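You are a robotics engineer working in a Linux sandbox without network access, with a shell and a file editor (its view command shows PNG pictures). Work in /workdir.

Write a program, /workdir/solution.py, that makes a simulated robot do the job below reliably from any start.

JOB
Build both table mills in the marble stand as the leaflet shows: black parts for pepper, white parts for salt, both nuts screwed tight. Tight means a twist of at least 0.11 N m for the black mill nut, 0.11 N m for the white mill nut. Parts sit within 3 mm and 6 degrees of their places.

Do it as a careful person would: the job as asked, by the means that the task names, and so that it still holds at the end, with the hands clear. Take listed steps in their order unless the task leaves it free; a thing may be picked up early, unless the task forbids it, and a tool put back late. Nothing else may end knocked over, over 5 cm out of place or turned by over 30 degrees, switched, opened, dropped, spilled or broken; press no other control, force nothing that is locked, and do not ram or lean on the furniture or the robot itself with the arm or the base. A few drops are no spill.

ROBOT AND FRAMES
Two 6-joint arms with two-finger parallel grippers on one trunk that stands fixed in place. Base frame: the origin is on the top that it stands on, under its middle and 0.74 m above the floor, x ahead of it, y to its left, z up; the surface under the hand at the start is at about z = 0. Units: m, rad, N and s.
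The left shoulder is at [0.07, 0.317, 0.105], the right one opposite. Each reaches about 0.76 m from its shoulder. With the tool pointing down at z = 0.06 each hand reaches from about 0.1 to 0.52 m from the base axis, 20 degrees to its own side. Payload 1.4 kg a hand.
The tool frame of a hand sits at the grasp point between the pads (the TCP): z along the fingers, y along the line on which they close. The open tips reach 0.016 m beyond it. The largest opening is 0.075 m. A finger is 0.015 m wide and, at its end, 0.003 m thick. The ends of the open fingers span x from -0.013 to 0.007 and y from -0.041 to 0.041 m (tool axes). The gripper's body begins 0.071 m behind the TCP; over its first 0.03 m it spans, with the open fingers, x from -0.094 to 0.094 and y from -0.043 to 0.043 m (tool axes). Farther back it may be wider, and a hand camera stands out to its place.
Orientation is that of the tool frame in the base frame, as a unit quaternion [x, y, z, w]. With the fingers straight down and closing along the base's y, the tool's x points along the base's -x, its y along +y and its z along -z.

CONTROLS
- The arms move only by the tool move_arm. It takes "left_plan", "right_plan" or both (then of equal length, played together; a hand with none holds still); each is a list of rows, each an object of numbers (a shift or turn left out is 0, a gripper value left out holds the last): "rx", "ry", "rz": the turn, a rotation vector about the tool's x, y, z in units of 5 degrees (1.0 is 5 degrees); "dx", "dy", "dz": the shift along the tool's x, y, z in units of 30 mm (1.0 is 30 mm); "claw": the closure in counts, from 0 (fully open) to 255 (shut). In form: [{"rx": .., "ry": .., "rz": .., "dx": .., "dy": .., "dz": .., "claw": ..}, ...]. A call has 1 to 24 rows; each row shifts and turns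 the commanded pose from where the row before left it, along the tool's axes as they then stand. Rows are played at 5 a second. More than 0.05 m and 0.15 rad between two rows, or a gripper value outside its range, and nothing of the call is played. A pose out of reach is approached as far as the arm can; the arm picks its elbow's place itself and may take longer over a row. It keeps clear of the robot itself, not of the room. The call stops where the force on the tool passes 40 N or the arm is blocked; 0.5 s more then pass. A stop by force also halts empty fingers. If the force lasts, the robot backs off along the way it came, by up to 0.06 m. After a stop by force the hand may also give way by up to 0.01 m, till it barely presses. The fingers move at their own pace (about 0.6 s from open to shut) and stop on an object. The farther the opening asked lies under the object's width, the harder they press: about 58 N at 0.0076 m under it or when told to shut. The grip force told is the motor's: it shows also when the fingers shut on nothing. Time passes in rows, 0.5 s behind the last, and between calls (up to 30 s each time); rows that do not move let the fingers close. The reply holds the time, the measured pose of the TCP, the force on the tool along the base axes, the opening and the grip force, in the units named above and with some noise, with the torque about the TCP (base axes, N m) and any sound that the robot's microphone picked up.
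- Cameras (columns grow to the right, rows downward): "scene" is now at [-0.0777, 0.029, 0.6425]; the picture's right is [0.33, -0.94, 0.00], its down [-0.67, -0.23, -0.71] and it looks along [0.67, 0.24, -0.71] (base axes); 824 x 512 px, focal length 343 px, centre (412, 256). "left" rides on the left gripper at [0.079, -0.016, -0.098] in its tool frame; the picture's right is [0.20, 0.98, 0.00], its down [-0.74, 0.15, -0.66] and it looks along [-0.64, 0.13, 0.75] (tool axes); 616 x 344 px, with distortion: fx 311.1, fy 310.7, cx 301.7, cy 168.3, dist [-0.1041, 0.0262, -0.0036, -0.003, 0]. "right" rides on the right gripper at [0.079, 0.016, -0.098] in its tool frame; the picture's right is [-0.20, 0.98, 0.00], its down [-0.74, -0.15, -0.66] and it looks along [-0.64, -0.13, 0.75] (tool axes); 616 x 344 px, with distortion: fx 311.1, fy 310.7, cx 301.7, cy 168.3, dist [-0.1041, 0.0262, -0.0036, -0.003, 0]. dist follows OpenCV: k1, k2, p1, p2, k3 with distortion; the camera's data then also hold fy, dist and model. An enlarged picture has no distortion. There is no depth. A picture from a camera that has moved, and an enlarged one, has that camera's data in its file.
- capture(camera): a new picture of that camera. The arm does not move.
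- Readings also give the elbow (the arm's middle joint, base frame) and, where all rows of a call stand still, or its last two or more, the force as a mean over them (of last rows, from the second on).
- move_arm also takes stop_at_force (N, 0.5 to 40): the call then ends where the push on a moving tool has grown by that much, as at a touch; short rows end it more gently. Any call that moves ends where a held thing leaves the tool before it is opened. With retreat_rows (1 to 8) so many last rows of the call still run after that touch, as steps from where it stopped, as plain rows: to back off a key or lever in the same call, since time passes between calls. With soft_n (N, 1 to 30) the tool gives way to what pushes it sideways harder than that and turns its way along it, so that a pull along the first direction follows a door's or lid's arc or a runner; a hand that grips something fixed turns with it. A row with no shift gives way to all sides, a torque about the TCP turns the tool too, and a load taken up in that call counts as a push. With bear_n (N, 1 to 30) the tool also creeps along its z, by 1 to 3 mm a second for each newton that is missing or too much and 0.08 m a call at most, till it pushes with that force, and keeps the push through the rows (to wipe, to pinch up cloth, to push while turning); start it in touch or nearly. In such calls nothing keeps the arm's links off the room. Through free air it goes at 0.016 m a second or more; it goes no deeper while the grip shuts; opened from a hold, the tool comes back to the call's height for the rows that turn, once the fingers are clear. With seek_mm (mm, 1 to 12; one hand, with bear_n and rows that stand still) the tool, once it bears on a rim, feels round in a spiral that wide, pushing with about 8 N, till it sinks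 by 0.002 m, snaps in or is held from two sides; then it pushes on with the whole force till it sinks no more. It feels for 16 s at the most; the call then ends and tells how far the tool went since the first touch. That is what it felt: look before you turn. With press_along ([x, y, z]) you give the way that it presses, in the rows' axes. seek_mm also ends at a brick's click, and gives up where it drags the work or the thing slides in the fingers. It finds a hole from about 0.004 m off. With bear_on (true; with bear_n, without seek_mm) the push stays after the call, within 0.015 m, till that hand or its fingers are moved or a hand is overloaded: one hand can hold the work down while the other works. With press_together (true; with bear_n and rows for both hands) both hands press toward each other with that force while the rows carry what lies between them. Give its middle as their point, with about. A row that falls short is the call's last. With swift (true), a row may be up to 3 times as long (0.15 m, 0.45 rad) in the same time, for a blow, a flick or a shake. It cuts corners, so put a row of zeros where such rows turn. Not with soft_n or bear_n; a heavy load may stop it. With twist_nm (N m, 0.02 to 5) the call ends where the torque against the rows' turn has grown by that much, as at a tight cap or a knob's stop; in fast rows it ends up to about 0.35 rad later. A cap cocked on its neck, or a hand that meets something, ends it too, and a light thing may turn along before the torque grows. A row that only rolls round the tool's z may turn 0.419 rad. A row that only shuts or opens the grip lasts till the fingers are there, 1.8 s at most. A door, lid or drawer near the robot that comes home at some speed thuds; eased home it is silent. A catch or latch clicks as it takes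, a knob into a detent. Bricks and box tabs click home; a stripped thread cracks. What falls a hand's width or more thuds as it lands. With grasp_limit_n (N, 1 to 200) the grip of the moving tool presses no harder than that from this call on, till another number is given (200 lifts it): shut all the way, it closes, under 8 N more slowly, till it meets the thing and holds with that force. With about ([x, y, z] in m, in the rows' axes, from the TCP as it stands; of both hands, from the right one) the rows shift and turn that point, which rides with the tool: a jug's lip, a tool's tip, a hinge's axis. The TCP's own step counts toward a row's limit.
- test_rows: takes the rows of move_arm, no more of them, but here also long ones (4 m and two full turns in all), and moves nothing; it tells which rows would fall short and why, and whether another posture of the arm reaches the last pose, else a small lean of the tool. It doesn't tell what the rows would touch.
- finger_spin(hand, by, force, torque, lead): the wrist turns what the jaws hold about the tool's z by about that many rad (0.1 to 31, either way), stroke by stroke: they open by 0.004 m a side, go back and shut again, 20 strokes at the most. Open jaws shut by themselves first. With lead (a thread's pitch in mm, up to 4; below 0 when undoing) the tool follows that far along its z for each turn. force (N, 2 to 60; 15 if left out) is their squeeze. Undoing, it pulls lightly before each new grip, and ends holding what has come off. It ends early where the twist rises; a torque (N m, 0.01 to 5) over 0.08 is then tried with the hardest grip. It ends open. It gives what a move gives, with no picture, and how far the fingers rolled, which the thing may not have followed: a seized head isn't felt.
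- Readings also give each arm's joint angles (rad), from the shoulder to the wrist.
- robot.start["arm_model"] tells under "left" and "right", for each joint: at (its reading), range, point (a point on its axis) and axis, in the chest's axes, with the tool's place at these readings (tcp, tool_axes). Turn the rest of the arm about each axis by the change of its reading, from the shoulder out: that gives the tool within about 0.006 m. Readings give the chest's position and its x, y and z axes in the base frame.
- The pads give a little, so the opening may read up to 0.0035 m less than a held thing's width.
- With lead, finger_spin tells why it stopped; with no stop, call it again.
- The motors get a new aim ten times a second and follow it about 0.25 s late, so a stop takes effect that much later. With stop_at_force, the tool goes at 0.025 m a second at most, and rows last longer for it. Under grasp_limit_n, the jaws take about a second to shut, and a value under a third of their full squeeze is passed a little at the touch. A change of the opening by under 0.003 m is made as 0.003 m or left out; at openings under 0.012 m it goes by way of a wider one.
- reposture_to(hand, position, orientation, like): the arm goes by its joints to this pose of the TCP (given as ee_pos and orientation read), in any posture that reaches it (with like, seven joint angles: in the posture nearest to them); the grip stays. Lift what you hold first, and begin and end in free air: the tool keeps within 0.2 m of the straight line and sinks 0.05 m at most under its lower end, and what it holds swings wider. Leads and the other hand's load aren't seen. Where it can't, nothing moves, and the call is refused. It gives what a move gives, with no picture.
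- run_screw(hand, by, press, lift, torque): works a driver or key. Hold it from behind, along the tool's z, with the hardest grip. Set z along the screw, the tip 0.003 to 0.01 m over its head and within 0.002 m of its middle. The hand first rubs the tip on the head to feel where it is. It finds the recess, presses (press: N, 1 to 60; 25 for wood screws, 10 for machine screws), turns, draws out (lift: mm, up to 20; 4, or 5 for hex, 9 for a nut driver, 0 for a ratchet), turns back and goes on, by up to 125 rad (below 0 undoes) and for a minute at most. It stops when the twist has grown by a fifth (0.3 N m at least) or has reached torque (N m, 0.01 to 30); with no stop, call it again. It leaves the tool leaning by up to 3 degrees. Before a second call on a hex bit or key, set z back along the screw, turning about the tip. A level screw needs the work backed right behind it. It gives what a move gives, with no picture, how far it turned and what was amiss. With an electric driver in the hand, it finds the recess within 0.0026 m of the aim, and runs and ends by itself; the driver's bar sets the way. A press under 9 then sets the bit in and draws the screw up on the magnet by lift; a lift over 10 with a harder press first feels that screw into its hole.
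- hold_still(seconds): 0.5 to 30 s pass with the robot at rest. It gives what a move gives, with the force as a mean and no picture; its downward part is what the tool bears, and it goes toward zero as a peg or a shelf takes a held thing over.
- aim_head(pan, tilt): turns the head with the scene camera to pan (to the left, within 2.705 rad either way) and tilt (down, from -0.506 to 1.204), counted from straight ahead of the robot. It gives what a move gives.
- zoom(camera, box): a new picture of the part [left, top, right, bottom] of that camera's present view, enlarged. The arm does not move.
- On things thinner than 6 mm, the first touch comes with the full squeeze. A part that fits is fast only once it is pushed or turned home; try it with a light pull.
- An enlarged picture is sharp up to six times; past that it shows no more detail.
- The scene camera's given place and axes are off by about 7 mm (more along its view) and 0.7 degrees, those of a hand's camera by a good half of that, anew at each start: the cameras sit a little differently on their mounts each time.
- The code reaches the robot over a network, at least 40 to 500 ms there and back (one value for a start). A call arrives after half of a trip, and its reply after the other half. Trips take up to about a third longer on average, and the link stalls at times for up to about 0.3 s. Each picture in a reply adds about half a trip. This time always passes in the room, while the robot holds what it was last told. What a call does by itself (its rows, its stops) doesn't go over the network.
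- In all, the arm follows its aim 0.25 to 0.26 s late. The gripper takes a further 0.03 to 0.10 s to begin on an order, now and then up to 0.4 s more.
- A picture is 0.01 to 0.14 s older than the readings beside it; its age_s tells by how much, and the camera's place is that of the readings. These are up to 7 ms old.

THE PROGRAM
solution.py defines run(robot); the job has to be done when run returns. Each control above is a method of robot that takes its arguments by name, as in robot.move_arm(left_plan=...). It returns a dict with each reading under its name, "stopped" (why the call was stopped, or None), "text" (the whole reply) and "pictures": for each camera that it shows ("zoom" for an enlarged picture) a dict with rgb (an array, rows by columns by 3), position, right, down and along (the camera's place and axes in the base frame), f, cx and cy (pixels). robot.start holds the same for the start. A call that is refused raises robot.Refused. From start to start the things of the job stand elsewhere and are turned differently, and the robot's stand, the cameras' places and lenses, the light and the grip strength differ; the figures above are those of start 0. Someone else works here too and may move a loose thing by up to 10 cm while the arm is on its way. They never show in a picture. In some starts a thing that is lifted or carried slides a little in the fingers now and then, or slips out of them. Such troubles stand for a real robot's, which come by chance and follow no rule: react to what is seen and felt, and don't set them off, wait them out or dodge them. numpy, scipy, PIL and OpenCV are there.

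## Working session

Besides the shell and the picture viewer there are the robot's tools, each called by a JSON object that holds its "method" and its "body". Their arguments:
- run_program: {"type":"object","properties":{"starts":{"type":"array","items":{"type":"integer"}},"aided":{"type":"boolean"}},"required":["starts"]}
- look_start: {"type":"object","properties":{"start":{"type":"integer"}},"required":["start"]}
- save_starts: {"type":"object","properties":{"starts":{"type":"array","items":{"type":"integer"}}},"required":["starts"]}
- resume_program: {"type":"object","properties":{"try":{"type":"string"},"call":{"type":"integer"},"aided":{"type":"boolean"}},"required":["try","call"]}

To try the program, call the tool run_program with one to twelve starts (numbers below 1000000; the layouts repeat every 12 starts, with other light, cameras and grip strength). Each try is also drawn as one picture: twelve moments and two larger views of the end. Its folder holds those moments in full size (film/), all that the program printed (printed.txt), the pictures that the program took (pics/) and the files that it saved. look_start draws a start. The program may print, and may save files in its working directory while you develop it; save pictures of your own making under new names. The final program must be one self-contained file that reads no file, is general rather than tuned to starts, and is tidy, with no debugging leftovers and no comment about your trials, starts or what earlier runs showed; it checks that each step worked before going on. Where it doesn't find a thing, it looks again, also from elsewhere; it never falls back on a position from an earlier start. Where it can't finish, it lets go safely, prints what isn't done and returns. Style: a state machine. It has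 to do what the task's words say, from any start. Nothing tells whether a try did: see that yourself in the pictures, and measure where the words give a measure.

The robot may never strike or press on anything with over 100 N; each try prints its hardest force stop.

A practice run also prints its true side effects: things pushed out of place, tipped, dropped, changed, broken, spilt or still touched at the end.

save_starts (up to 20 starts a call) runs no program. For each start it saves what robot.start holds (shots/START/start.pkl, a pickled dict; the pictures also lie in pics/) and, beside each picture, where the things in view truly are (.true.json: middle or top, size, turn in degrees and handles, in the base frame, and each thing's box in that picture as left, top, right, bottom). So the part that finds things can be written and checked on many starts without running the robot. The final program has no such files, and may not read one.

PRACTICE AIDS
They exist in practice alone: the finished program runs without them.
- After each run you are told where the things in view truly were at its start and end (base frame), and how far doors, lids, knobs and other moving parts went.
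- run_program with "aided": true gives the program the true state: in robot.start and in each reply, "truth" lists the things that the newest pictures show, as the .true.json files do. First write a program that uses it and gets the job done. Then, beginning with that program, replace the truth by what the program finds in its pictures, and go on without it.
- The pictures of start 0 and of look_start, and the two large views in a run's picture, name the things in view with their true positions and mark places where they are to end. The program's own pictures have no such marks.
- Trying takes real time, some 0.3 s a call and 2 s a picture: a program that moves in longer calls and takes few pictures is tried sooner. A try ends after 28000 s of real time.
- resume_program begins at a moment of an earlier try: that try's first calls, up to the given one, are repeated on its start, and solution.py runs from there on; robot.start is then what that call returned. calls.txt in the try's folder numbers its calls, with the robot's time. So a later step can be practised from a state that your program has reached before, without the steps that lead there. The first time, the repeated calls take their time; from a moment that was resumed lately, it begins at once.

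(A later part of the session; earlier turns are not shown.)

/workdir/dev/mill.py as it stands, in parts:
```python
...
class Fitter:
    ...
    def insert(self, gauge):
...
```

```bash
cd /workdir/dev; cat p9_fit.py p9_job.py
```

```text
# ---------------------------------------------------------------------------------- fitting parts in

class Gauge:
    """Tells where a part is in its mill's frame. Each camera measures well across its line of sight."""

    def __init__(self, crew, mill, kind):
        self.crew, self.arm, self.mill, self.kind, self.part = crew, crew.left, mill, kind, SHAPES[kind]
        self.key = 0.044 if kind == "crown" else 0.0        # the height on the part that has to meet its mate
        self.cameras, self.seen = [self.arm.camera], {}
        self.frame = Pose(mill.well)                        # the mill, in the left arm's readings
        self.neighbours = [(other.shape, Pose(other.well - mill.well)) for other in crew.world.mills if other.parts and other is not mill]
        if kind == "jar":
            place = crew.world.stand.shifted(-mill.well)
            self.base = Block(place.point(STAND.corners) / MM, [(place.point(line) / MM, weight) for line, weight in STAND.lines])
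            self.span, self.marks = (-0.02, 0.02), np.array(circle(0, 0, 0.01, 0.045))
        else:
            self.base = mill.shapes[STEPS.index(kind) - 1]
            self.span, self.marks = (0.02, 0.16), np.array(circle(0, 0, 0.07, 0.028) + circle(0, 0, 0.15, 0.02))

    def expected(self):
        return self.frame.inverse() * self.arm.pose * self.arm.grip

    def fingers(self, place):
        """The left fingers for a camera that sees the mill at `place`."""
        return [(shape, place * self.frame.inverse() * pose) for shape, pose in self.arm.fingers()]

    def screens(self, camera, place):
        """What may hide mill or part from this camera, which sees the mill at `place`."""
        return [(shape, place * pose) for shape, pose in self.neighbours] + [self.arm.body(0.7)] * (camera is self.crew.head)

    def find_mill(self, camera, expected):
        """The fit of the mill in a picture that also holds the part. A camera that stands still looks closer."""
        own = camera is self.arm.camera
        place = self.frame if own else self.seen.get(camera.name, Pose(self.mill.well))
        looks = [(0.014, 0.06), (0.003, 0.015)] * (camera.name not in self.seen) or [(0.003, 0.015)] * own
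        for spread, tilt in looks + [(vec(0.002, 0.002, 0.0004), 0.004)] * (not own):
            self.frame = place if own else self.frame
            part = place * expected()
            marks = place.point(self.marks) if np.isscalar(spread) else part.point([(0, 0, -0.025), (0, 0, 0.028)])
            view = camera.look(np.vstack([marks, part.point(self.part.corners)]), 2 * np.max(spread))
            screens = self.screens(camera, place) + self.fingers(place) + [(self.part, part)]
            fit = Fit(view, self.base, place, spread, tilt, screens, self.span).run()
            place = fit.pose
        if fit.score < 0.42:
            self.seen.pop(camera.name, None)
            return None
        self.seen[camera.name] = place
        self.frame = place if own else self.frame
        return fit

    def find_hand(self, camera, base):
        """Where the mill would be, going by the nearer left finger in the picture of another camera."""
        shape, pose = min(self.fingers(base.pose)[::2], key=lambda finger: norm(finger[1].p - base.view.eye))
        screens = self.screens(camera, base.pose) + [(self.base, base.pose)]
        fit = self.hand = Fit(base.view, shape, pose, lopsided(pose.p - base.view.eye, 0.001, 0.003), 0.015, screens).run()
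        return fit.pose * pose.inverse() * base.pose if fit.score > 0.45 else base.pose

    def find_part(self, camera, base, guess, sights, held):
        """Fits the part in the mill's picture; near the line on which another camera saw it, if one did."""
        spread, tilt = (0.008, 0.1) if self.kind == "jar" else (0.003, 0.04)
        hand = self.find_hand(camera, base) if held and self.kind != "jar" else base.pose
        for pose, eye, _ in sights[:1]:
            guess, spread, tilt = pose, lopsided(base.pose.R @ (pose.p - eye), 0.0025, 0.0008), 0.03
        screens = self.screens(camera, base.pose) + self.fingers(hand) + [(self.base, base.pose)]
        fit = Fit(base.view, self.part, hand * guess, spread, tilt, screens).run()
        return fit if fit.score > 0.42 else None

    def read(self, resting=None):
        """The part's pose: of the held part, or of one that should be `resting` at this height."""
        arm, sights, held = self.arm, [], resting is None
        expected = self.expected if held else lambda: Pose(UP * resting)
        for camera in self.cameras:
            holder = held and camera is arm.camera
            if holder and self.kind == "jar":
                arm.review_grip()
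                continue
            base = self.find_mill(camera, expected)
            part = base and (arm.find_load(base.view, [(self.base, base.pose)]) if holder else self.find_part(camera, base, expected(), sights, held))
            if part:
                sights.append((base.pose.inverse() * part.pose, base.pose.local(base.view.eye), min(base.score, part.score)))
            self.log(camera, base, part)
        if not sights:
            raise Gone(f"the {self.kind} is not seen at the {self.mill}")
        pose = self.fuse(sights, expected(), 0.004 if held else 0.0005 if self.kind == "nut" else 0.0015)
        if held:
            part = arm.pose * arm.grip
            self.frame = Pose.along(part.p, self.frame.R @ (expected().axis + UP - pose.axis))
            self.frame = self.frame.shifted(part.on_axis(self.key) - self.frame.point(pose.on_axis(self.key)))
        return pose

    def log(self, *a):
        pass

    def fuse(self, sights, prior, play):
        """Joins the cameras' poses, each weighed by what it can tell, with a prior that has `play` sideways."""
        weights = [np.diag(1 / vec(play, play, 0.006) ** 2)], [np.eye(3) / 0.06 ** 2]
        values = [prior.on_axis(self.key)], [prior.axis]
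        for pose, eye, score in sights:
            distance, way = norm(pose.p - eye), unit(pose.on_axis(self.key) - eye)
            along, sideways = np.outer(way, way), np.outer(*[unit(np.cross(way, UP))] * 2)
            weights[0].append(score ** 2 * ((np.eye(3) - along) / (0.00015 + 0.0005 * distance) ** 2 + along / (0.015 * distance) ** 2))
            weights[1].append(score ** 2 * (sideways / 0.01 ** 2 + (np.eye(3) - sideways) / 0.04 ** 2))
            values[0].append(pose.on_axis(self.key))
            values[1].append(pose.axis)
        point, axis = (np.linalg.solve(sum(W), sum(w @ v for w, v in zip(W, V))) for W, V in zip(weights, values))
        return Pose.along(point - unit(axis) * self.key, unit(axis))

    def tool_for(self, height, nudge=(0.0, 0.0)):
        """The tool's pose that brings the held part squarely to this height."""
        held = self.arm.pose * self.arm.grip
        turn, key = turn_onto(held.axis, self.frame.axis), held.on_axis(self.key)
        turn *= np.clip(1 - 0.012 / (norm(turn) + 1e-9), 0, 1)
        return self.arm.pose.turned(turn, key).shifted(self.frame.point(vec(*nudge, height + self.key)) - key)


class Fitter:
    """Fits the part in the left hand into its mill, and screws nuts down."""

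    HOVER = 0.025
    SWING = 1.6         # of one stroke at a nut
    NUDGES = MM * np.array([(0, 0), (0, 0), (1.2, 0), (-1.2, 0), (0, 1.2), (0, -1.2), (0, 0)])

    def __init__(self, crew):
        self.crew, self.world, self.arm = crew, crew.world, crew.left

    def berth(self, mill, kind, grip):
        """A posture that holds a part, gripped like this, over its mill; None if there is none."""
        if grip.axis[2] > -0.7:
            return None
        spins = TURNS + self.crew.chance.uniform(0, 0.17)
        hover = GATES[kind][0] + self.HOVER
        stations = [(hover, 0.0), (GATES[kind][0], 0.0), (RELEASES[kind] + 0.003, 0.0)]
        stations += [(SEATS[kind], -self.SWING * share) for share in (0.33, 0.67, 1.0)] * (kind == "nut")
        upright = Pose.along(np.zeros(3), grip.axis).R.T
        R = np.array([[rot(UP * (spin + swing)) @ upright for _, swing in stations] for spin in spins])
        p = mill.well + np.array([UP * height for height, _ in stations]) - R @ grip.p
        planner = self.crew.planner(self.arm, 2 * SHAPES[kind].radius + 0.02, without=(mill, STAND))
        q, slack, room = planner.judge(p, R)
        cost = planner.discomfort(slack, room) + 0.5 * np.abs(q[:, 0, 5] + q[:, -1, 5])
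        return q[np.argmin(cost), 0] if room[np.argmin(cost)] > 0 else None

    def watch_from_side(self, gauge):
        """Brings the right hand's camera to where it sees the fit across the left camera's line of sight."""
        crew, well, kind = self.crew, gauge.mill.well, gauge.kind
        heights = (0.015, 0.03, 0.09) if kind == "jar" else (0.1, 0.125, 0.148, 0.155 + SHAPES[kind].height / 2)
        points = np.array([well + UP * height + level(way) * 0.02 for height, way in zip(heights, (0, 3, 0, 3))])
        screens = self.world.solids(without=(gauge.mill, STAND)) + [self.arm.body(0.5)]
        screens += [(drum(18, 160), Pose(mill.well)) for mill in self.world.mills if mill.parts and mill is not gauge.mill]
        across = self.arm.pose.R @ self.arm.camera.sight
        leans = (0.4, 0.55, 0.7) if kind == "jar" else (0.6, 0.75, 0.9)
        posture = crew.planner(crew.right, WIDEST).vantage(points, screens, leans, unit(across * vec(1, 1, 0)))[1]
        if posture is not None:
            crew.right.open(WIDEST)
            crew.travel(crew.right, posture)
            gauge.cameras.append(crew.right.camera)
        if posture is None or kind == "jar":
            gauge.cameras.append(crew.head)

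    def align(self, gauge, gate, nudge, tolerance):
        """Brings the part in line just over a gate, sinking a little with each correction."""
        for clear in (0.011, 0.008, 0.006, 0.005, 0.004, 0.004, 0.004):
            self.arm.slide(gauge.tool_for(gate + clear, nudge), step=0.006, stop_at_force=15)
            self.arm.check_load()
            place = gauge.read()
            miss = norm(place.on_axis(gauge.key)[:2] - nudge)
            if miss < tolerance and angle_between(place.axis, UP) < 0.035 and place.p[2] < gate + 0.009:
                return
        if miss > 3 * tolerance:
            raise Trouble(f"the {gauge.kind} does not come in line with the {gauge.mill}")

    def lower(self, gauge, height, nudge):
        """Lowers the part until it touches or is at this height; tells how high it is then."""
        self.arm.slide(gauge.tool_for(height, nudge), step=0.003, stop_at_force=12)
        self.arm.check_load()
        return gauge.read().p[2]

    def insert(self, gauge):
        kind = gauge.kind
        for gate, after in zip(GATES[kind], GATES[kind][1:] + [None]):
            target = after + 0.014 if after else RELEASES[kind] - 0.001
            for nudge in self.NUDGES:
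                self.align(gauge, gate, nudge, 0.003 if after else 0.0009 if kind in ("jar", "spring") else 0.0006)
                height = self.lower(gauge, target, nudge)
                if height < gate - 0.003 or kind == "nut":
                    break
                self.arm.slide(self.arm.pose.shifted(UP * 0.008), step=0.004)
            else:
                raise Trouble(f"the {kind} keeps catching on the {gauge.mill}")
        for nudge in self.NUDGES[1:]:
            if height < RELEASES[kind] + 0.003:
                return
            height = self.lower(gauge, target, nudge)
        raise Trouble(f"the {kind} does not go down into the {gauge.mill}")

    def fit_in(self, mill, posture):
        arm, kind = self.arm, self.arm.load.kind
        self.crew.travel(arm, posture)
        gauge = Gauge(self.crew, mill, kind)
        self.watch_from_side(gauge)
        gauge.read()
        self.insert(gauge)
        if kind == "nut":
            self.start_thread(gauge)
        arm.let_go()
        arm.slide(arm.pose.shifted(-arm.pose.axis * (0.0 if kind == "nut" else 0.05)), step=0.008)
        self.check_seat(gauge)
        mill.add(kind)

    def check_seat(self, gauge):
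        kind = gauge.kind
        seat = GATES[kind][0] if kind == "nut" else SEATS[kind]
        if kind == "jar":
            gauge.cameras.remove(self.arm.camera)
        place = gauge.read(resting=seat)
        if abs(place.p[2] - seat) > 0.003 or norm(place.p[:2]) > 0.004 or angle_between(place.axis, UP) > 0.1:
            raise Trouble(f"the {kind} does not sit right in the {gauge.mill}")

    def swing(self, frame, angle, step, pause=0, **options):
        """Turns the hand about the mill's axis; tells whether the twist stopped it."""
        start = self.arm.pose
        turns = np.linspace(0, angle, int(abs(angle) / step) + 2)
        poses = [start] * pause + [start.turned(frame.axis * turn, frame.p) for turn in turns]
        return self.arm.play(self.arm.rows(poses), press_along=[float(v) for v in -frame.axis @ start.R] if options else None, **options)

    def start_thread(self, gauge):
        """Turns the nut onto its thread, and tries it with a light pull."""
        self.swing(gauge.frame, -self.SWING, 0.1, pause=3, bear_n=5, twist_nm=0.25)
        self.arm.check_load()
        self.arm.slide(self.arm.pose.shifted(UP * 0.005), step=0.002, stop_at_force=10)
        height = gauge.read().p[2]
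        if height > GATES["nut"][0] + 0.0015:
            raise Trouble(f"the nut did not take the thread of the {gauge.mill}")
        self.arm.slide(self.arm.pose.shifted(-UP * 0.005), step=0.002, stop_at_force=8)

    def screw(self, mill):
        """Screws the nut down stroke by stroke. Near its seat the hand presses, so that the jar holds against the twist."""
        arm, nut = self.arm, Thing("nut", mill.colour, Pose(mill.well))
        for lean in (0.35, 0.45, 0.55, 0.65):
            grip = tips_at(UP * HOLDS["nut"], pointing(0.0, lean)).inverse()
            if (posture := self.berth(mill, "nut", grip)) is not None:
                break
        else:
            raise Trouble(f"the left hand cannot turn the nut of the {mill}")
        arm.open(nut.opening)
        self.crew.travel(arm, posture)
        gauge = Gauge(self.crew, mill, "nut")
        height, stops, R = GATES["nut"][0] - 0.002, 0, None
        for _ in range(50):
            for _ in range(4):
                height = gauge.read(resting=height).p[2]
                R = rot(turn_onto(UP, gauge.frame.axis)) @ arm.chain.links(posture)[1] if R is None else R
                goal = tips_at(gauge.frame.on_axis(height + HOLDS["nut"]), R)
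                if norm(goal.p - arm.pose.p) < 0.0015:
                    break
                arm.slide(goal, step=0.005, stop_at_force=12)
            if stops == 2:
                break
            firm = height < SEATS["nut"] + 0.0008
            arm.take(nut, gauge.frame * Pose(UP * height), GRIP_FORCE + 10 * firm)
            if firm:
                stopped = self.swing(gauge.frame, -0.8, 0.045, pause=5, bear_n=11, twist_nm=0.28)
            else:
                stopped = self.swing(gauge.frame, -self.SWING, 0.12, pause=2, bear_n=3, twist_nm=0.3)
            stops = stops + 1 if stopped and firm else 0
            self.report(height, firm, stopped)
            arm.let_go()
            back = rotvec_of(R @ arm.pose.R.T) @ gauge.frame.axis
            start, count = arm.pose, int(abs(back) / 0.13) + 2
            rest = goal.p - start.turned(gauge.frame.axis * back, gauge.frame.p).p
            arm.play(arm.rows([start.turned(gauge.frame.axis * back * t, gauge.frame.p).shifted(rest * t) for t in np.linspace(0, 1, count)]))
        else:
            raise Trouble(f"the nut of the {mill} does not get tight")
        arm.slide(arm.pose.shifted(0.04 * UP - 0.02 * arm.pose.axis), step=0.01)
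        mill.tight = True

    def report(self, *a):
        pass

# ---------------------------------------------------------------------------------- the job

class Job:
    """The state machine: each state is a method that does its work and returns the next state."""

    MOST_TROUBLES = 10      # on one step

    def __init__(self, robot):
        self.crew = Crew(robot)
        self.world = self.crew.world
        self.scout, self.picker, self.fitter = Scout(self.crew), Picker(self.crew), Fitter(self.crew)
        self.mill = self.arm = self.thing = self.grasp = None       # what is being worked on
        self.troubles = 0

    def run(self):
        state = self.wake
        while state:
            try:
                state = state()
            except Trouble as trouble:
                print(f"{state.__name__}: {trouble}")
                self.troubles += 1
                state = self.recover if self.troubles <= self.MOST_TROUBLES else self.give_up

    def wake(self):
        self.crew.wake()
        return self.survey

    def survey(self):
        for arm in self.crew.arms:
            if not arm.load:
                self.crew.park(arm)
        self.scout.survey()
        return self.deliver if self.arm and self.arm.load else self.choose

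    def choose(self):
        """Takes the leaflet's steps in their order, each for both mills."""
        for arm in self.crew.arms:
            self.crew.park(arm)
        if not self.scout.unchanged():
            return self.survey
        loose_nuts = [mill for mill in self.world.mills if not mill.needs() and not mill.tight]
        if loose_nuts:
            self.mill = loose_nuts[0]
            return self.screw
        if not self.world.wanted():
            return self.inspect
        most = max(len(mill.needs()) for mill in self.world.mills)
        for self.mill in (mill for mill in self.world.mills if len(mill.needs()) == most):
            things = [thing for thing in self.world.loose if (thing.kind, thing.colour) == self.mill.needs()[0]]
            if things:
                self.arm, self.thing, self.grasp = self.picker.choose(things, self.mill)
                return self.pick
        return self.search

    def search(self):
        while not any(str(thing) == "{1} {0}".format(*self.mill.needs()[0]) for thing in self.world.loose):
            if not self.scout.search():
                self.scout.mistaken.clear()
                self.troubles += 3
                raise Trouble("a {1} {0} is nowhere to be seen".format(*self.mill.needs()[0]))
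        return self.choose

    def pick(self):
        self.scout.lost_at = self.thing.middle
        try:
            return self.deliver if self.picker.pick(self.arm, self.thing, self.grasp) else self.choose
        except Gone:
            self.world.loose.remove(self.thing)
            self.scout.mistaken.append(self.thing)
            raise

    def deliver(self):
        """Fits the part in; or, if this hand cannot do so as it holds it, stands it up for the left hand."""
        arm, thing = self.arm, self.arm.load
        berth = self.fitter.berth(self.mill, thing.kind, arm.grip) if arm is self.crew.left and thing.tries < 2 else None
        if berth is None:
            self.picker.put_down(arm)
            return self.survey
        thing.tries += 1
        self.fitter.fit_in(self.mill, berth)
        print(f"the {thing} is in the {self.mill}")
        self.troubles = 0
        self.crew.park(self.crew.right)
        return self.screw if thing.kind == "nut" else self.choose

    def screw(self):
        self.fitter.screw(self.mill)
        print(f"the nut of the {self.mill} is tight")
        self.troubles = 0
        return self.choose

    def inspect(self):
        for mill in self.world.mills:
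            view = self.crew.head.look(mill.well + mill.shape.corners, 0.02)
            fit = Fit(view, mill.shape, Pose(mill.well), 0.005, 0.05, screens=[(STAND, self.world.stand)]).run()
            if fit.score < 0.4 or angle_between(fit.pose.axis, UP) > 0.1:
                print(f"not done: the {mill} does not seem to stand straight in its well")
        print("both mills are built")

    def recover(self):
        """Frees the hands from where they are, and looks again."""
        for arm in self.crew.arms:
            if arm.load and not (arm.holding() and (arm.load.kind, arm.load.colour) in self.mill.needs()):
                arm.let_go()
            tips = arm.pose.point(TIPS)
            over = [mill for mill in self.world.mills if mill.well is not None and norm((tips - mill.well)[:2]) < 0.03]
            if arm.load and over:
                rise = over[0].well[2] + GATES[arm.load.kind][0] + Fitter.HOVER - (arm.pose * arm.grip).p[2]
                arm.slide(arm.pose.shifted(UP * max(rise, 0.0)), step=0.006)
            elif not arm.load and (over or tips[2] < 0.1):
                arm.slide(arm.pose.shifted(-arm.pose.axis * 0.05), step=0.008)
        return self.survey

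    def give_up(self):
        for arm in self.crew.arms:
            for step in (self.picker.put_down, self.crew.park)[arm.load is None:]:
                try:
                    step(arm)
                except Trouble as trouble:
                    print(trouble)
        for mill in self.world.mills:
            if not mill.tight:
                lacking = ", ".join(kind for kind, _ in mill.needs())
                print(f"not done: the {mill} lacks its {lacking}" if lacking else f"not done: the nut of the {mill} is not tight")


def run(robot):
    Job(robot).run()
```

```bash
cd /workdir/dev; cat dbg.py ed.py build.sh ovs.py crops.py pics.py; ls /workdir/runs
```

```text
"""dev hooks: prints states, fits and truth; saves overlays."""
import time, pickle, numpy as np, cv2, mill, traceback, os
from mill import *
np.set_printoptions(precision=2,suppress=True,linewidth=190)
T={}; LINK=[None]; NC=[0]; PIC=[0]; OPT=dict(overlay=True,pkl=False,verbose=True)
NAME={'peppercorn jar':('jar','black'),'rock salt jar':('jar','white')}
def kc(o):
    n=o['name'].split()
    if o['name'] in NAME: return NAME[o['name']]
    if n[-1] in STEPS and 'thumb' not in n: return n[-1],'steel' if n[-1] in STEEL else n[0]
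_call=Link.call
def call(self,control,**a):
    LINK[0]=self; NC[0]+=1
    if NC[0]>OPT.get('cap',1e9): raise RuntimeError('cap')
    r=_call(self,control,**a)
    if control in('zoom','capture'):
        T['last']=r.get('truth')
    elif any(w in r.get('text','') for w in('reach','meet','thud','crack','click')):
        print('   !',NC[0],[l for l in r['text'].split('\n') if any(w in l for w in('reach','meet','thud','crack','click'))])
    if control=='move_arm' and r.get('stopped') and OPT['verbose']:
        h='left' if 'left_plan' in a else 'right'
        print('      stop',NC[0],r['stopped'][:70],np.array(r[h+'_wrist_force']),np.array(r[h+'_wrist_torque']))
    return r
Link.call=call
def now(): return f"[{NC[0]} t{LINK[0].readings.get('time',0):.0f} cpu{time.process_time():.0f}]" if LINK[0] else '[]'
def draw(view,fits,txt):
    if not OPT['overlay']: return
    im=(255*(view.rgb[:,:,::-1]/255.)**(1/1.4)).astype(np.uint8).copy()
    for k,f in enumerate(fits):
        if f is None: continue
        for u in view.project(f.edges(f.pose)[0]):
            x,y=int(round(u[0])),int(round(u[1]))
            if 0<=x<im.shape[1]-1 and 0<=y<im.shape[0]-1: im[y:y+2,x:x+2]=[(0,255,0),(255,0,255),(0,255,255)][k%3]
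    cv2.putText(im,f'{NC[0]} {txt}',(4,14),0,.5,(255,255,0)); os.makedirs('ov',exist_ok=True); cv2.imwrite(f'ov/{NC[0]:04d}_{PIC[0]}.jpg',im,[cv2.IMWRITE_JPEG_QUALITY,88]); PIC[0]+=1
    if OPT['pkl']: pickle.dump(dict(rgb=view.rgb.astype(np.uint8),eye=view.eye,axes=view.axes,f=view.f,centre=view.centre,truth=T.get('last'),poses=[f and (f.guess.p,f.guess.R,f.pose.p,f.pose.R) for f in fits],txt=txt),open(f'ov/{NC[0]:04d}_{PIC[0]-1}.pkl','wb'))
def wrap_method(cls,name):
    def deco(f):
        old=getattr(cls,name)
        def new(self,*a,**k): return f(old,self,*a,**k)
        new.__name__=name; setattr(cls,name,new)
    return deco
for st in 'wake survey choose search pick deliver screw inspect recover give_up'.split():
    @wrap_method(Job,st)
    def _(old,self,st=st):
        if st not in('choose',): print(now(),st.upper(),*( [self.arm.name,self.thing,self.thing.middle*1000,'lying' if self.thing.lying else '', 'lean',round(np.arccos(-self.grasp.axis[2]),2)] if st=='pick' else []))
        r=old(self)
        if st in('survey','search'):
            w=self.world
            print('    stand',w.stand.p[:2]*1000,np.degrees(bearing(w.stand.R[:,0])).round(),'lack',less(w.wanted(),w.loose),'clutter',len(w.clutter),' '.join(f"{t.kind[:2]}{t.colour[0]}{t.score:.2f}{'' if t.upright else 'L' if t.lying else 'U'}" for t in w.loose))
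        return r
def true_rel(g):
    L=T.get('last')
    if not L: return None
    jars=[o for o in L if kc(o)==('jar',g.mill.colour)]
    parts=[o for o in L if kc(o) and kc(o)[0]==g.kind]
    if g.kind=='jar':
        st=[o for o in L if o['name']=='marble mill stand']
        if not st or not jars: return None
        S=Pose(at_height(st[0]['centre'],0),rot(UP*np.radians(st[0]['yaw'])))
        W=min((S.point(w*vec(1,s,1)) for w in WELLS for s in(1,-1)),key=lambda w:norm(w-g.mill.well))
        return np.r_[(np.array(jars[0]['centre'])-W-UP*.074)*1000,jars[0]['tilt']]
    if not jars or not parts: return None
    j=np.array(jars[0]['centre']); o=min(parts,key=lambda o:norm(np.array(o['centre'])-j-UP*.08))
    return np.r_[(np.array(o['centre'])-j+UP*(.074-g.part.height/2))*1000,o['tilt'],jars[0]['tilt']]
@wrap_method(Gauge,'find_mill')
def _(old,self,camera,expected):
    r=old(self,camera,expected)
    if r is None: print('      no mill in',camera.name,NC[0])
    return r
def log(self,camera,base,part):
    hand=self.__dict__.pop('hand',None)
    if base: draw(base.view,[base,part] if hand is None else [base,part,hand],f'{camera.name} {self.kind} {base.score:.2f} {part.score if part else 0:.2f}')
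    self.txt=getattr(self,'txt','')
    if base and part:
        p=base.pose.inverse()*part.pose
        self.txt+=f' {camera.name[0]}{p.on_axis(self.part.height/2)*1000-UP*self.part.height*500}{base.score:.2f}/{part.score:.2f}'
        if hand: self.txt+=f' h{hand.score:.2f}{(base.pose.local(part.guess.on_axis(self.part.height/2))-UP*self.part.height/2)*1000}'
    elif base: self.txt+=f' {camera.name[0]} nopart'
    t=true_rel(self)
    if t is not None: self.tr=t
Gauge.log=log
@wrap_method(Gauge,'read')
def _(old,self,resting=None):
    self.txt=''; self.tr=None
    p=old(self,resting)
    if OPT['verbose']: print('     ',NC[0],'G',p.on_axis(self.part.height/2)*1000-UP*self.part.height*500,f'{np.degrees(angle_between(p.axis,UP)):.1f}','true',self.tr,self.txt)
    return p
@wrap_method(Picker,'recognise')
def _(old,self,arm,thing):
    try: return old(self,arm,thing)
    finally:
        F=sorted(self.fits,key=lambda e:-e[1].evidence)
        draw(F[0][1].view,[F[0][1]],f'recog {F[0][0]} {F[0][1].score:.2f}')
        print('    recog',NC[0],' '.join(f"{k}{f.pose.axis[2]:+.1f}:{f.score:.2f}/{f.evidence:.2f}" for k,f in F[:4]),'pale',round(F[0][1].paleness(),2),'off',(F[0][1].pose.on_axis(F[0][1].shape.height/2)-thing.middle)*1000)
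@wrap_method(Picker,'look')
def _(old,self,arm,shape,guess,*a,**k):
    f=old(self,arm,shape,guess,*a,**k); draw(f.view,[f],f'look {f.score:.2f}')
    if OPT['verbose']: print('      look',NC[0],f'{f.score:.2f}',arm.pose.local(f.pose.p)*1000)
    return f
@wrap_method(Arm,'review_grip')
def _(old,self):
    g=self.grip; f=old(self)
    if f: draw(f.view,[f],f'grip {f.score:.2f}')
    if OPT['verbose']: print('      grip',NC[0],g.p*1000,'->',self.grip.p*1000,self.grip.axis,'w',self.opening,f and round(f.score,2))
    return f
Fitter.report=lambda self,h,firm,stopped: print('    stroke',NC[0],round(h*1000,2),firm,stopped,self.arm.reading('wrist_force'),self.arm.reading('wrist_torque'))
@wrap_method(Scout,'search')
def _(old,self):
    n=len(self.blind); t=time.process_time(); r=old(self); print('    search',NC[0],r,n,'->',len(self.blind),[str(t) for t in self.world.loose[-2:]],round(time.process_time()-t,1)); return r
# ---- snapshots for resume
@wrap_method(Job,'choose')
def _(old,self):
    L=self.crew.link; r,L.robot=L.robot,None; rd=L.readings; L.readings={k:v for k,v in rd.items() if k not in('pictures','arm_model')}
    g,self.scout.last_glance=self.scout.last_glance,None
    os.makedirs('snap',exist_ok=True)
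    if OPT.get('snap') and 'wake' not in self.__dict__: pickle.dump(self,open(f'snap/{NC[0]}.pkl','wb'))
    L.robot=r; L.readings=rd; self.scout.last_glance=g
    return old(self)
def resume(robot,run,n,state='choose'):
    import glob
    job=pickle.load(open(glob.glob(f'/workdir/runs/{run}*/snap/{n}.pkl')[0],'rb')); job.crew.link.robot=robot; NC[0]=n; LINK[0]=job.crew.link
    job.scout.unchanged=lambda: (job.scout.__dict__.pop('unchanged'),setattr(job.scout,'last_glance',job.scout.glance()),True)[2]
    job.wake=getattr(job,state); Job.run(job)
def sub(f,a,b,n=1):
    f='/workdir/dev/'+f; s=open(f).read(); assert s.count(a)>=1,(f,a); open(f,'w').write(s.replace(a,b) if n==0 else s.replace(a,b,n))
def between(f,a,b,new):
    f='/workdir/dev/'+f; s=open(f).read(); i=s.index(a); j=s.index(b,i) if b else len(s); open(f,'w').write(s[:i]+new+s[j:])
#!/bin/sh
cd /workdir/dev && cat p[0-9]_*.py > mill.py
import sys,glob,cv2,os
from mont import mont
run,cols,w=sys.argv[1],int(sys.argv[2]),int(sys.argv[3]); sel=[]
F=sorted(glob.glob(f'/workdir/runs/{run}*/ov/*.jpg'),key=lambda f:int(f.split('_')[-1][:-4]))
for a in sys.argv[4:]:
    lo,hi=(a.split('-')*2)[:2]
    sel+=[f for f in F if int(lo)<=int(os.path.basename(f)[:4])<=int(hi)]
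mont([cv2.imread(f) for f in sel],cols,'/tmp/a.png',w or None)
"""crops.py RUN cols half up which(-1=last fit) calls...: crops round the fit, raw and overlay"""
import sys,glob,cv2,os,pickle,numpy as np
from mont import mont
run,cols,half,up,pat=sys.argv[1],int(sys.argv[2]),int(sys.argv[3]),float(sys.argv[4]),sys.argv[5]; sel=[]
F=sorted(glob.glob(f'/workdir/runs/{run}*/ov/*.pkl'),key=lambda f:int(f.split('_')[-1][:-4]))
for a in sys.argv[6:]:
    lo,hi=(a.split('-')*2)[:2]
    sel+=[f for f in F if int(lo)<=int(os.path.basename(f)[:4])<=int(hi)]
ims=[]
for f in sel:
    r=pickle.load(open(f,'rb'))
    if pat not in r['txt']: continue
    P=[p for p in r['poses'] if p][-1]; c=(P[2]+P[3][:,2]*.006-r['eye'])@r['axes'].T; u=(r['centre']+r['f']*c[:2]/c[2]).astype(int)
    im=np.pad(cv2.imread(f[:-4]+'.jpg'),((400,400),(400,400),(0,0)))[u[1]+400-half:u[1]+400+half,u[0]+400-half:u[0]+400+half]
    im=cv2.resize(im,None,fx=up,fy=up,interpolation=cv2.INTER_CUBIC); cv2.putText(im,os.path.basename(f)[:4]+' '+r['txt'],(4,14),0,.45,(255,255,0)); ims.append(im)
mont(ims,cols,'/tmp/a.png')
"""pics.py RUN cols width calls... : raw pictures by call number"""
import sys,glob,cv2,os,json,numpy as np
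from mont import mont
def picfiles(run):
    R=glob.glob(f'/workdir/runs/{run}*')[0]
    F=[f for f in sorted(glob.glob(R+'/pics/*.png'),key=lambda f:int(os.path.basename(f).split('_')[0])) if not os.path.basename(f).startswith('000')]
    L=[int(l.split()[0]) for l in open(R+'/calls.txt') if l[0].isdigit() and l.split()[3] in('zoom','capture')]
    return dict(zip(L[::-1],F[::-1]))
if __name__=='__main__':
    P=picfiles(sys.argv[1]); ims=[]
    for a in sys.argv[4:]:
        lo,hi=(a.split('-')*2)[:2]
        for n in range(int(lo),int(hi)+1):
            if n in P:
                im=(255*(cv2.imread(P[n])/255.)**(1/1.3)).astype(np.uint8); cv2.putText(im,str(n),(4,18),0,.7,(255,255,0),2); ims.append(cv2.resize(im,(824,512)) if im.shape[1]==824 else cv2.copyMakeBorder(cv2.resize(im,(824,460)),0,52,0,0,0))
    mont(ims,int(sys.argv[2]),'/tmp/a.png',int(sys.argv[3]) or None)
002_start0
003_start3
004_start3
005_start0
006_start0
007_start0
008_start0
009_start0
010_start0
011_start0
012_start0
013_start12
013_start13
013_start14
013_start15
013_start16
013_start17
013_start18
013_start19
013_start20
013_start21
013_start22
013_start23
014_start0
015_start0
```

```bash
cd /workdir; cat > solution.py <<'E'
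import sys; sys.path.insert(0,'/workdir/dev')
import mill, dbg
dbg.OPT.update(pkl=True,snap=True,cap=900)
def run(robot):
    try: mill.run(robot)
    finally: print(dbg.now(),'END')
E
cd dev; sh build.sh; python -c "import mill, dbg"
```

```text
(no output)
```

{"method": "run_program", "body": {"starts": [0], "aided": true}}

```text
start 0: the program crashed; ended at 1009 s after 900 calls; force stops 0; side effects: none; picture: runs/016_start0/film.png
truly, at the start (base frame, m): marble mill stand middle [0.369, 0.289, 0.013], turned -86.0 degrees; peppercorn jar middle [0.52, -0.117, 0.074], turned 154.0 degrees; mill spring middle [0.138, 0.457, 0.008], turned 65.0 degrees; black grinding ring middle [0.351, 0.465, 0.012], turned -31.0 degrees; black grinding cone middle [0.281, 0.469, 0.01], turned 119.0 degrees; steel mill crown middle [0.451, 0.103, 0.025], turned 59.0 degrees; rock salt jar middle [0.335, 0.073, 0.074], turned -123.0 degrees; white grinding ring middle [0.574, 0.466, 0.012], turned 4.0 degrees; white grinding cone middle [0.421, 0.439, 0.01], turned -165.0 degrees; steel mill crown middle [0.47, 0.013, 0.025], turned 148.0 degrees; black mill nut middle [0.473, 0.509, 0.009], turned -36.0 degrees; white mill nut middle [0.479, 0.214, 0.009], turned -27.0 degrees; red crossbar middle [0.4, -0.3, 0.021], turned 0.0 degrees; bar rest middle [0.4, -0.255, 0.007], turned 0.0 degrees; funnel bridge middle [0.4, -0.215, 0.018], turned 0.0 degrees; black thumb nut middle [0.465, -0.43, 0.009], turned -180.0 degrees
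truly, at the end (base frame, m): marble mill stand middle [0.369, 0.289, 0.013], turned -86.0 degrees; peppercorn jar middle [0.373, 0.345, 0.086], turned -76.0 degrees; mill spring middle [0.374, 0.344, 0.116], turned -17.0 degrees; black grinding ring middle [0.374, 0.345, 0.12], turned -49.0 degrees; steel mill crown middle [0.373, 0.345, 0.127], turned -175.0 degrees; rock salt jar middle [0.38, 0.235, 0.086], turned -91.0 degrees; white grinding ring middle [0.38, 0.236, 0.12], turned 37.0 degrees; steel mill crown middle [0.38, 0.235, 0.127], turned 169.0 degrees; black mill nut middle [0.373, 0.345, 0.16], turned -11.0 degrees; white mill nut middle [0.479, 0.214, 0.009], turned -27.0 degrees
e [  9.   -5.  139.5   8.    8. ]  l[ -0.82   0.16 140.29]0.77/0.77
      882 G [ -0.43   0.4  139.99] 0.2 true [ 11.   -6.  139.5  10.   10. ]  l[ -0.85   0.25 140.25]0.76/0.79
    stroke 885 139.99 True False [-1.5  1.  14. ] [0.17 0.04 0.16]
      no mill in left 888
screw: the nut is not seen at the pepper mill
[888 t1001 cpu106] RECOVER
[889 t1003 cpu106] SURVEY
[901 t1006 cpu108] END
Traceback (most recent call last):
  File "solution.py", line 5, in run
    try: mill.run(robot)
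         ~~~~~~~~^^^^^^^
  File "/workdir/dev/mill.py", line 2089, in run
    Job(robot).run()
    ~~~~~~~~~~~~~~^^
  File "/workdir/dev/mill.py", line 1979, in run
    state = state()
  File "/workdir/dev/dbg.py", line 39, in new
    def new(self,*a,**k): return f(old,self,*a,**k)
                                 ~^^^^^^^^^^^^^^^^^
  File "/workdir/dev/dbg.py", line 46, in _
    r=old(self)
  File "/workdir/dev/mill.py", line 1993, in survey
    self.scout.survey()
    ~~~~~~~~~~~~~~~~~^^
  File "/workdir/dev/mill.py", line 1452, in survey
    found = survey.run(less(world.wanted(), kept + [arm.load for arm in self.crew.arms if arm.load]))
  File "/workdir/dev/mill.py", line 1254, in run
    spot.try_out(self.camera, kinds, False, self.screens, self.slack)
    ~~~~~~~~~~~~^^^^^^^^^^^^^^^^^^^^^^^^^^^^^^^^^^^^^^^^^^^^^^^^^^^^^
  File "/workdir/dev/mill.py", line 1190, in try_out
    self.view = self.view or camera.look(self.top.on_plane(self.cell, self.floor + 0.5 * reach), reach)
                             ~~~~~~~~~~~^^^^^^^^^^^^^^^^^^^^^^^^^^^^^^^^^^^^^^^^^^^^^^^^^^^^^^^^^^^^^^^
  File "/workdir/dev/mill.py", line 676, in look
    return self.enlarge((low + high) / 2, (self.whole.size / (high - low)).min())
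           ~~~~~~~~~~~~^^^^^^^^^^^^^^^^^^^^^^^^^^^^^^^^^^^^^^^^^^^^^^^^^^^^^^^^^^
  File "/workdir/dev/mill.py", line 695, in enlarge
    view = super().enlarge(pixel, times)
  File "/workdir/dev/mill.py", line 665, in enlarge
    return View(self.link.call("zoom", camera=self.name, box=box)["pictures"]["zoom"])
                ~~~~~~~~~~~~~~^^^^^^^^^^^^^^^^^^^^^^^^^^^^^^^^^^^
  File "/workdir/dev/dbg.py", line 14, in call
    if NC[0]>OPT.get('cap',1e9): raise RuntimeError('cap')
                                 ^^^^^^^^^^^^^^^^^^^^^^^^^
RuntimeError: cap
```

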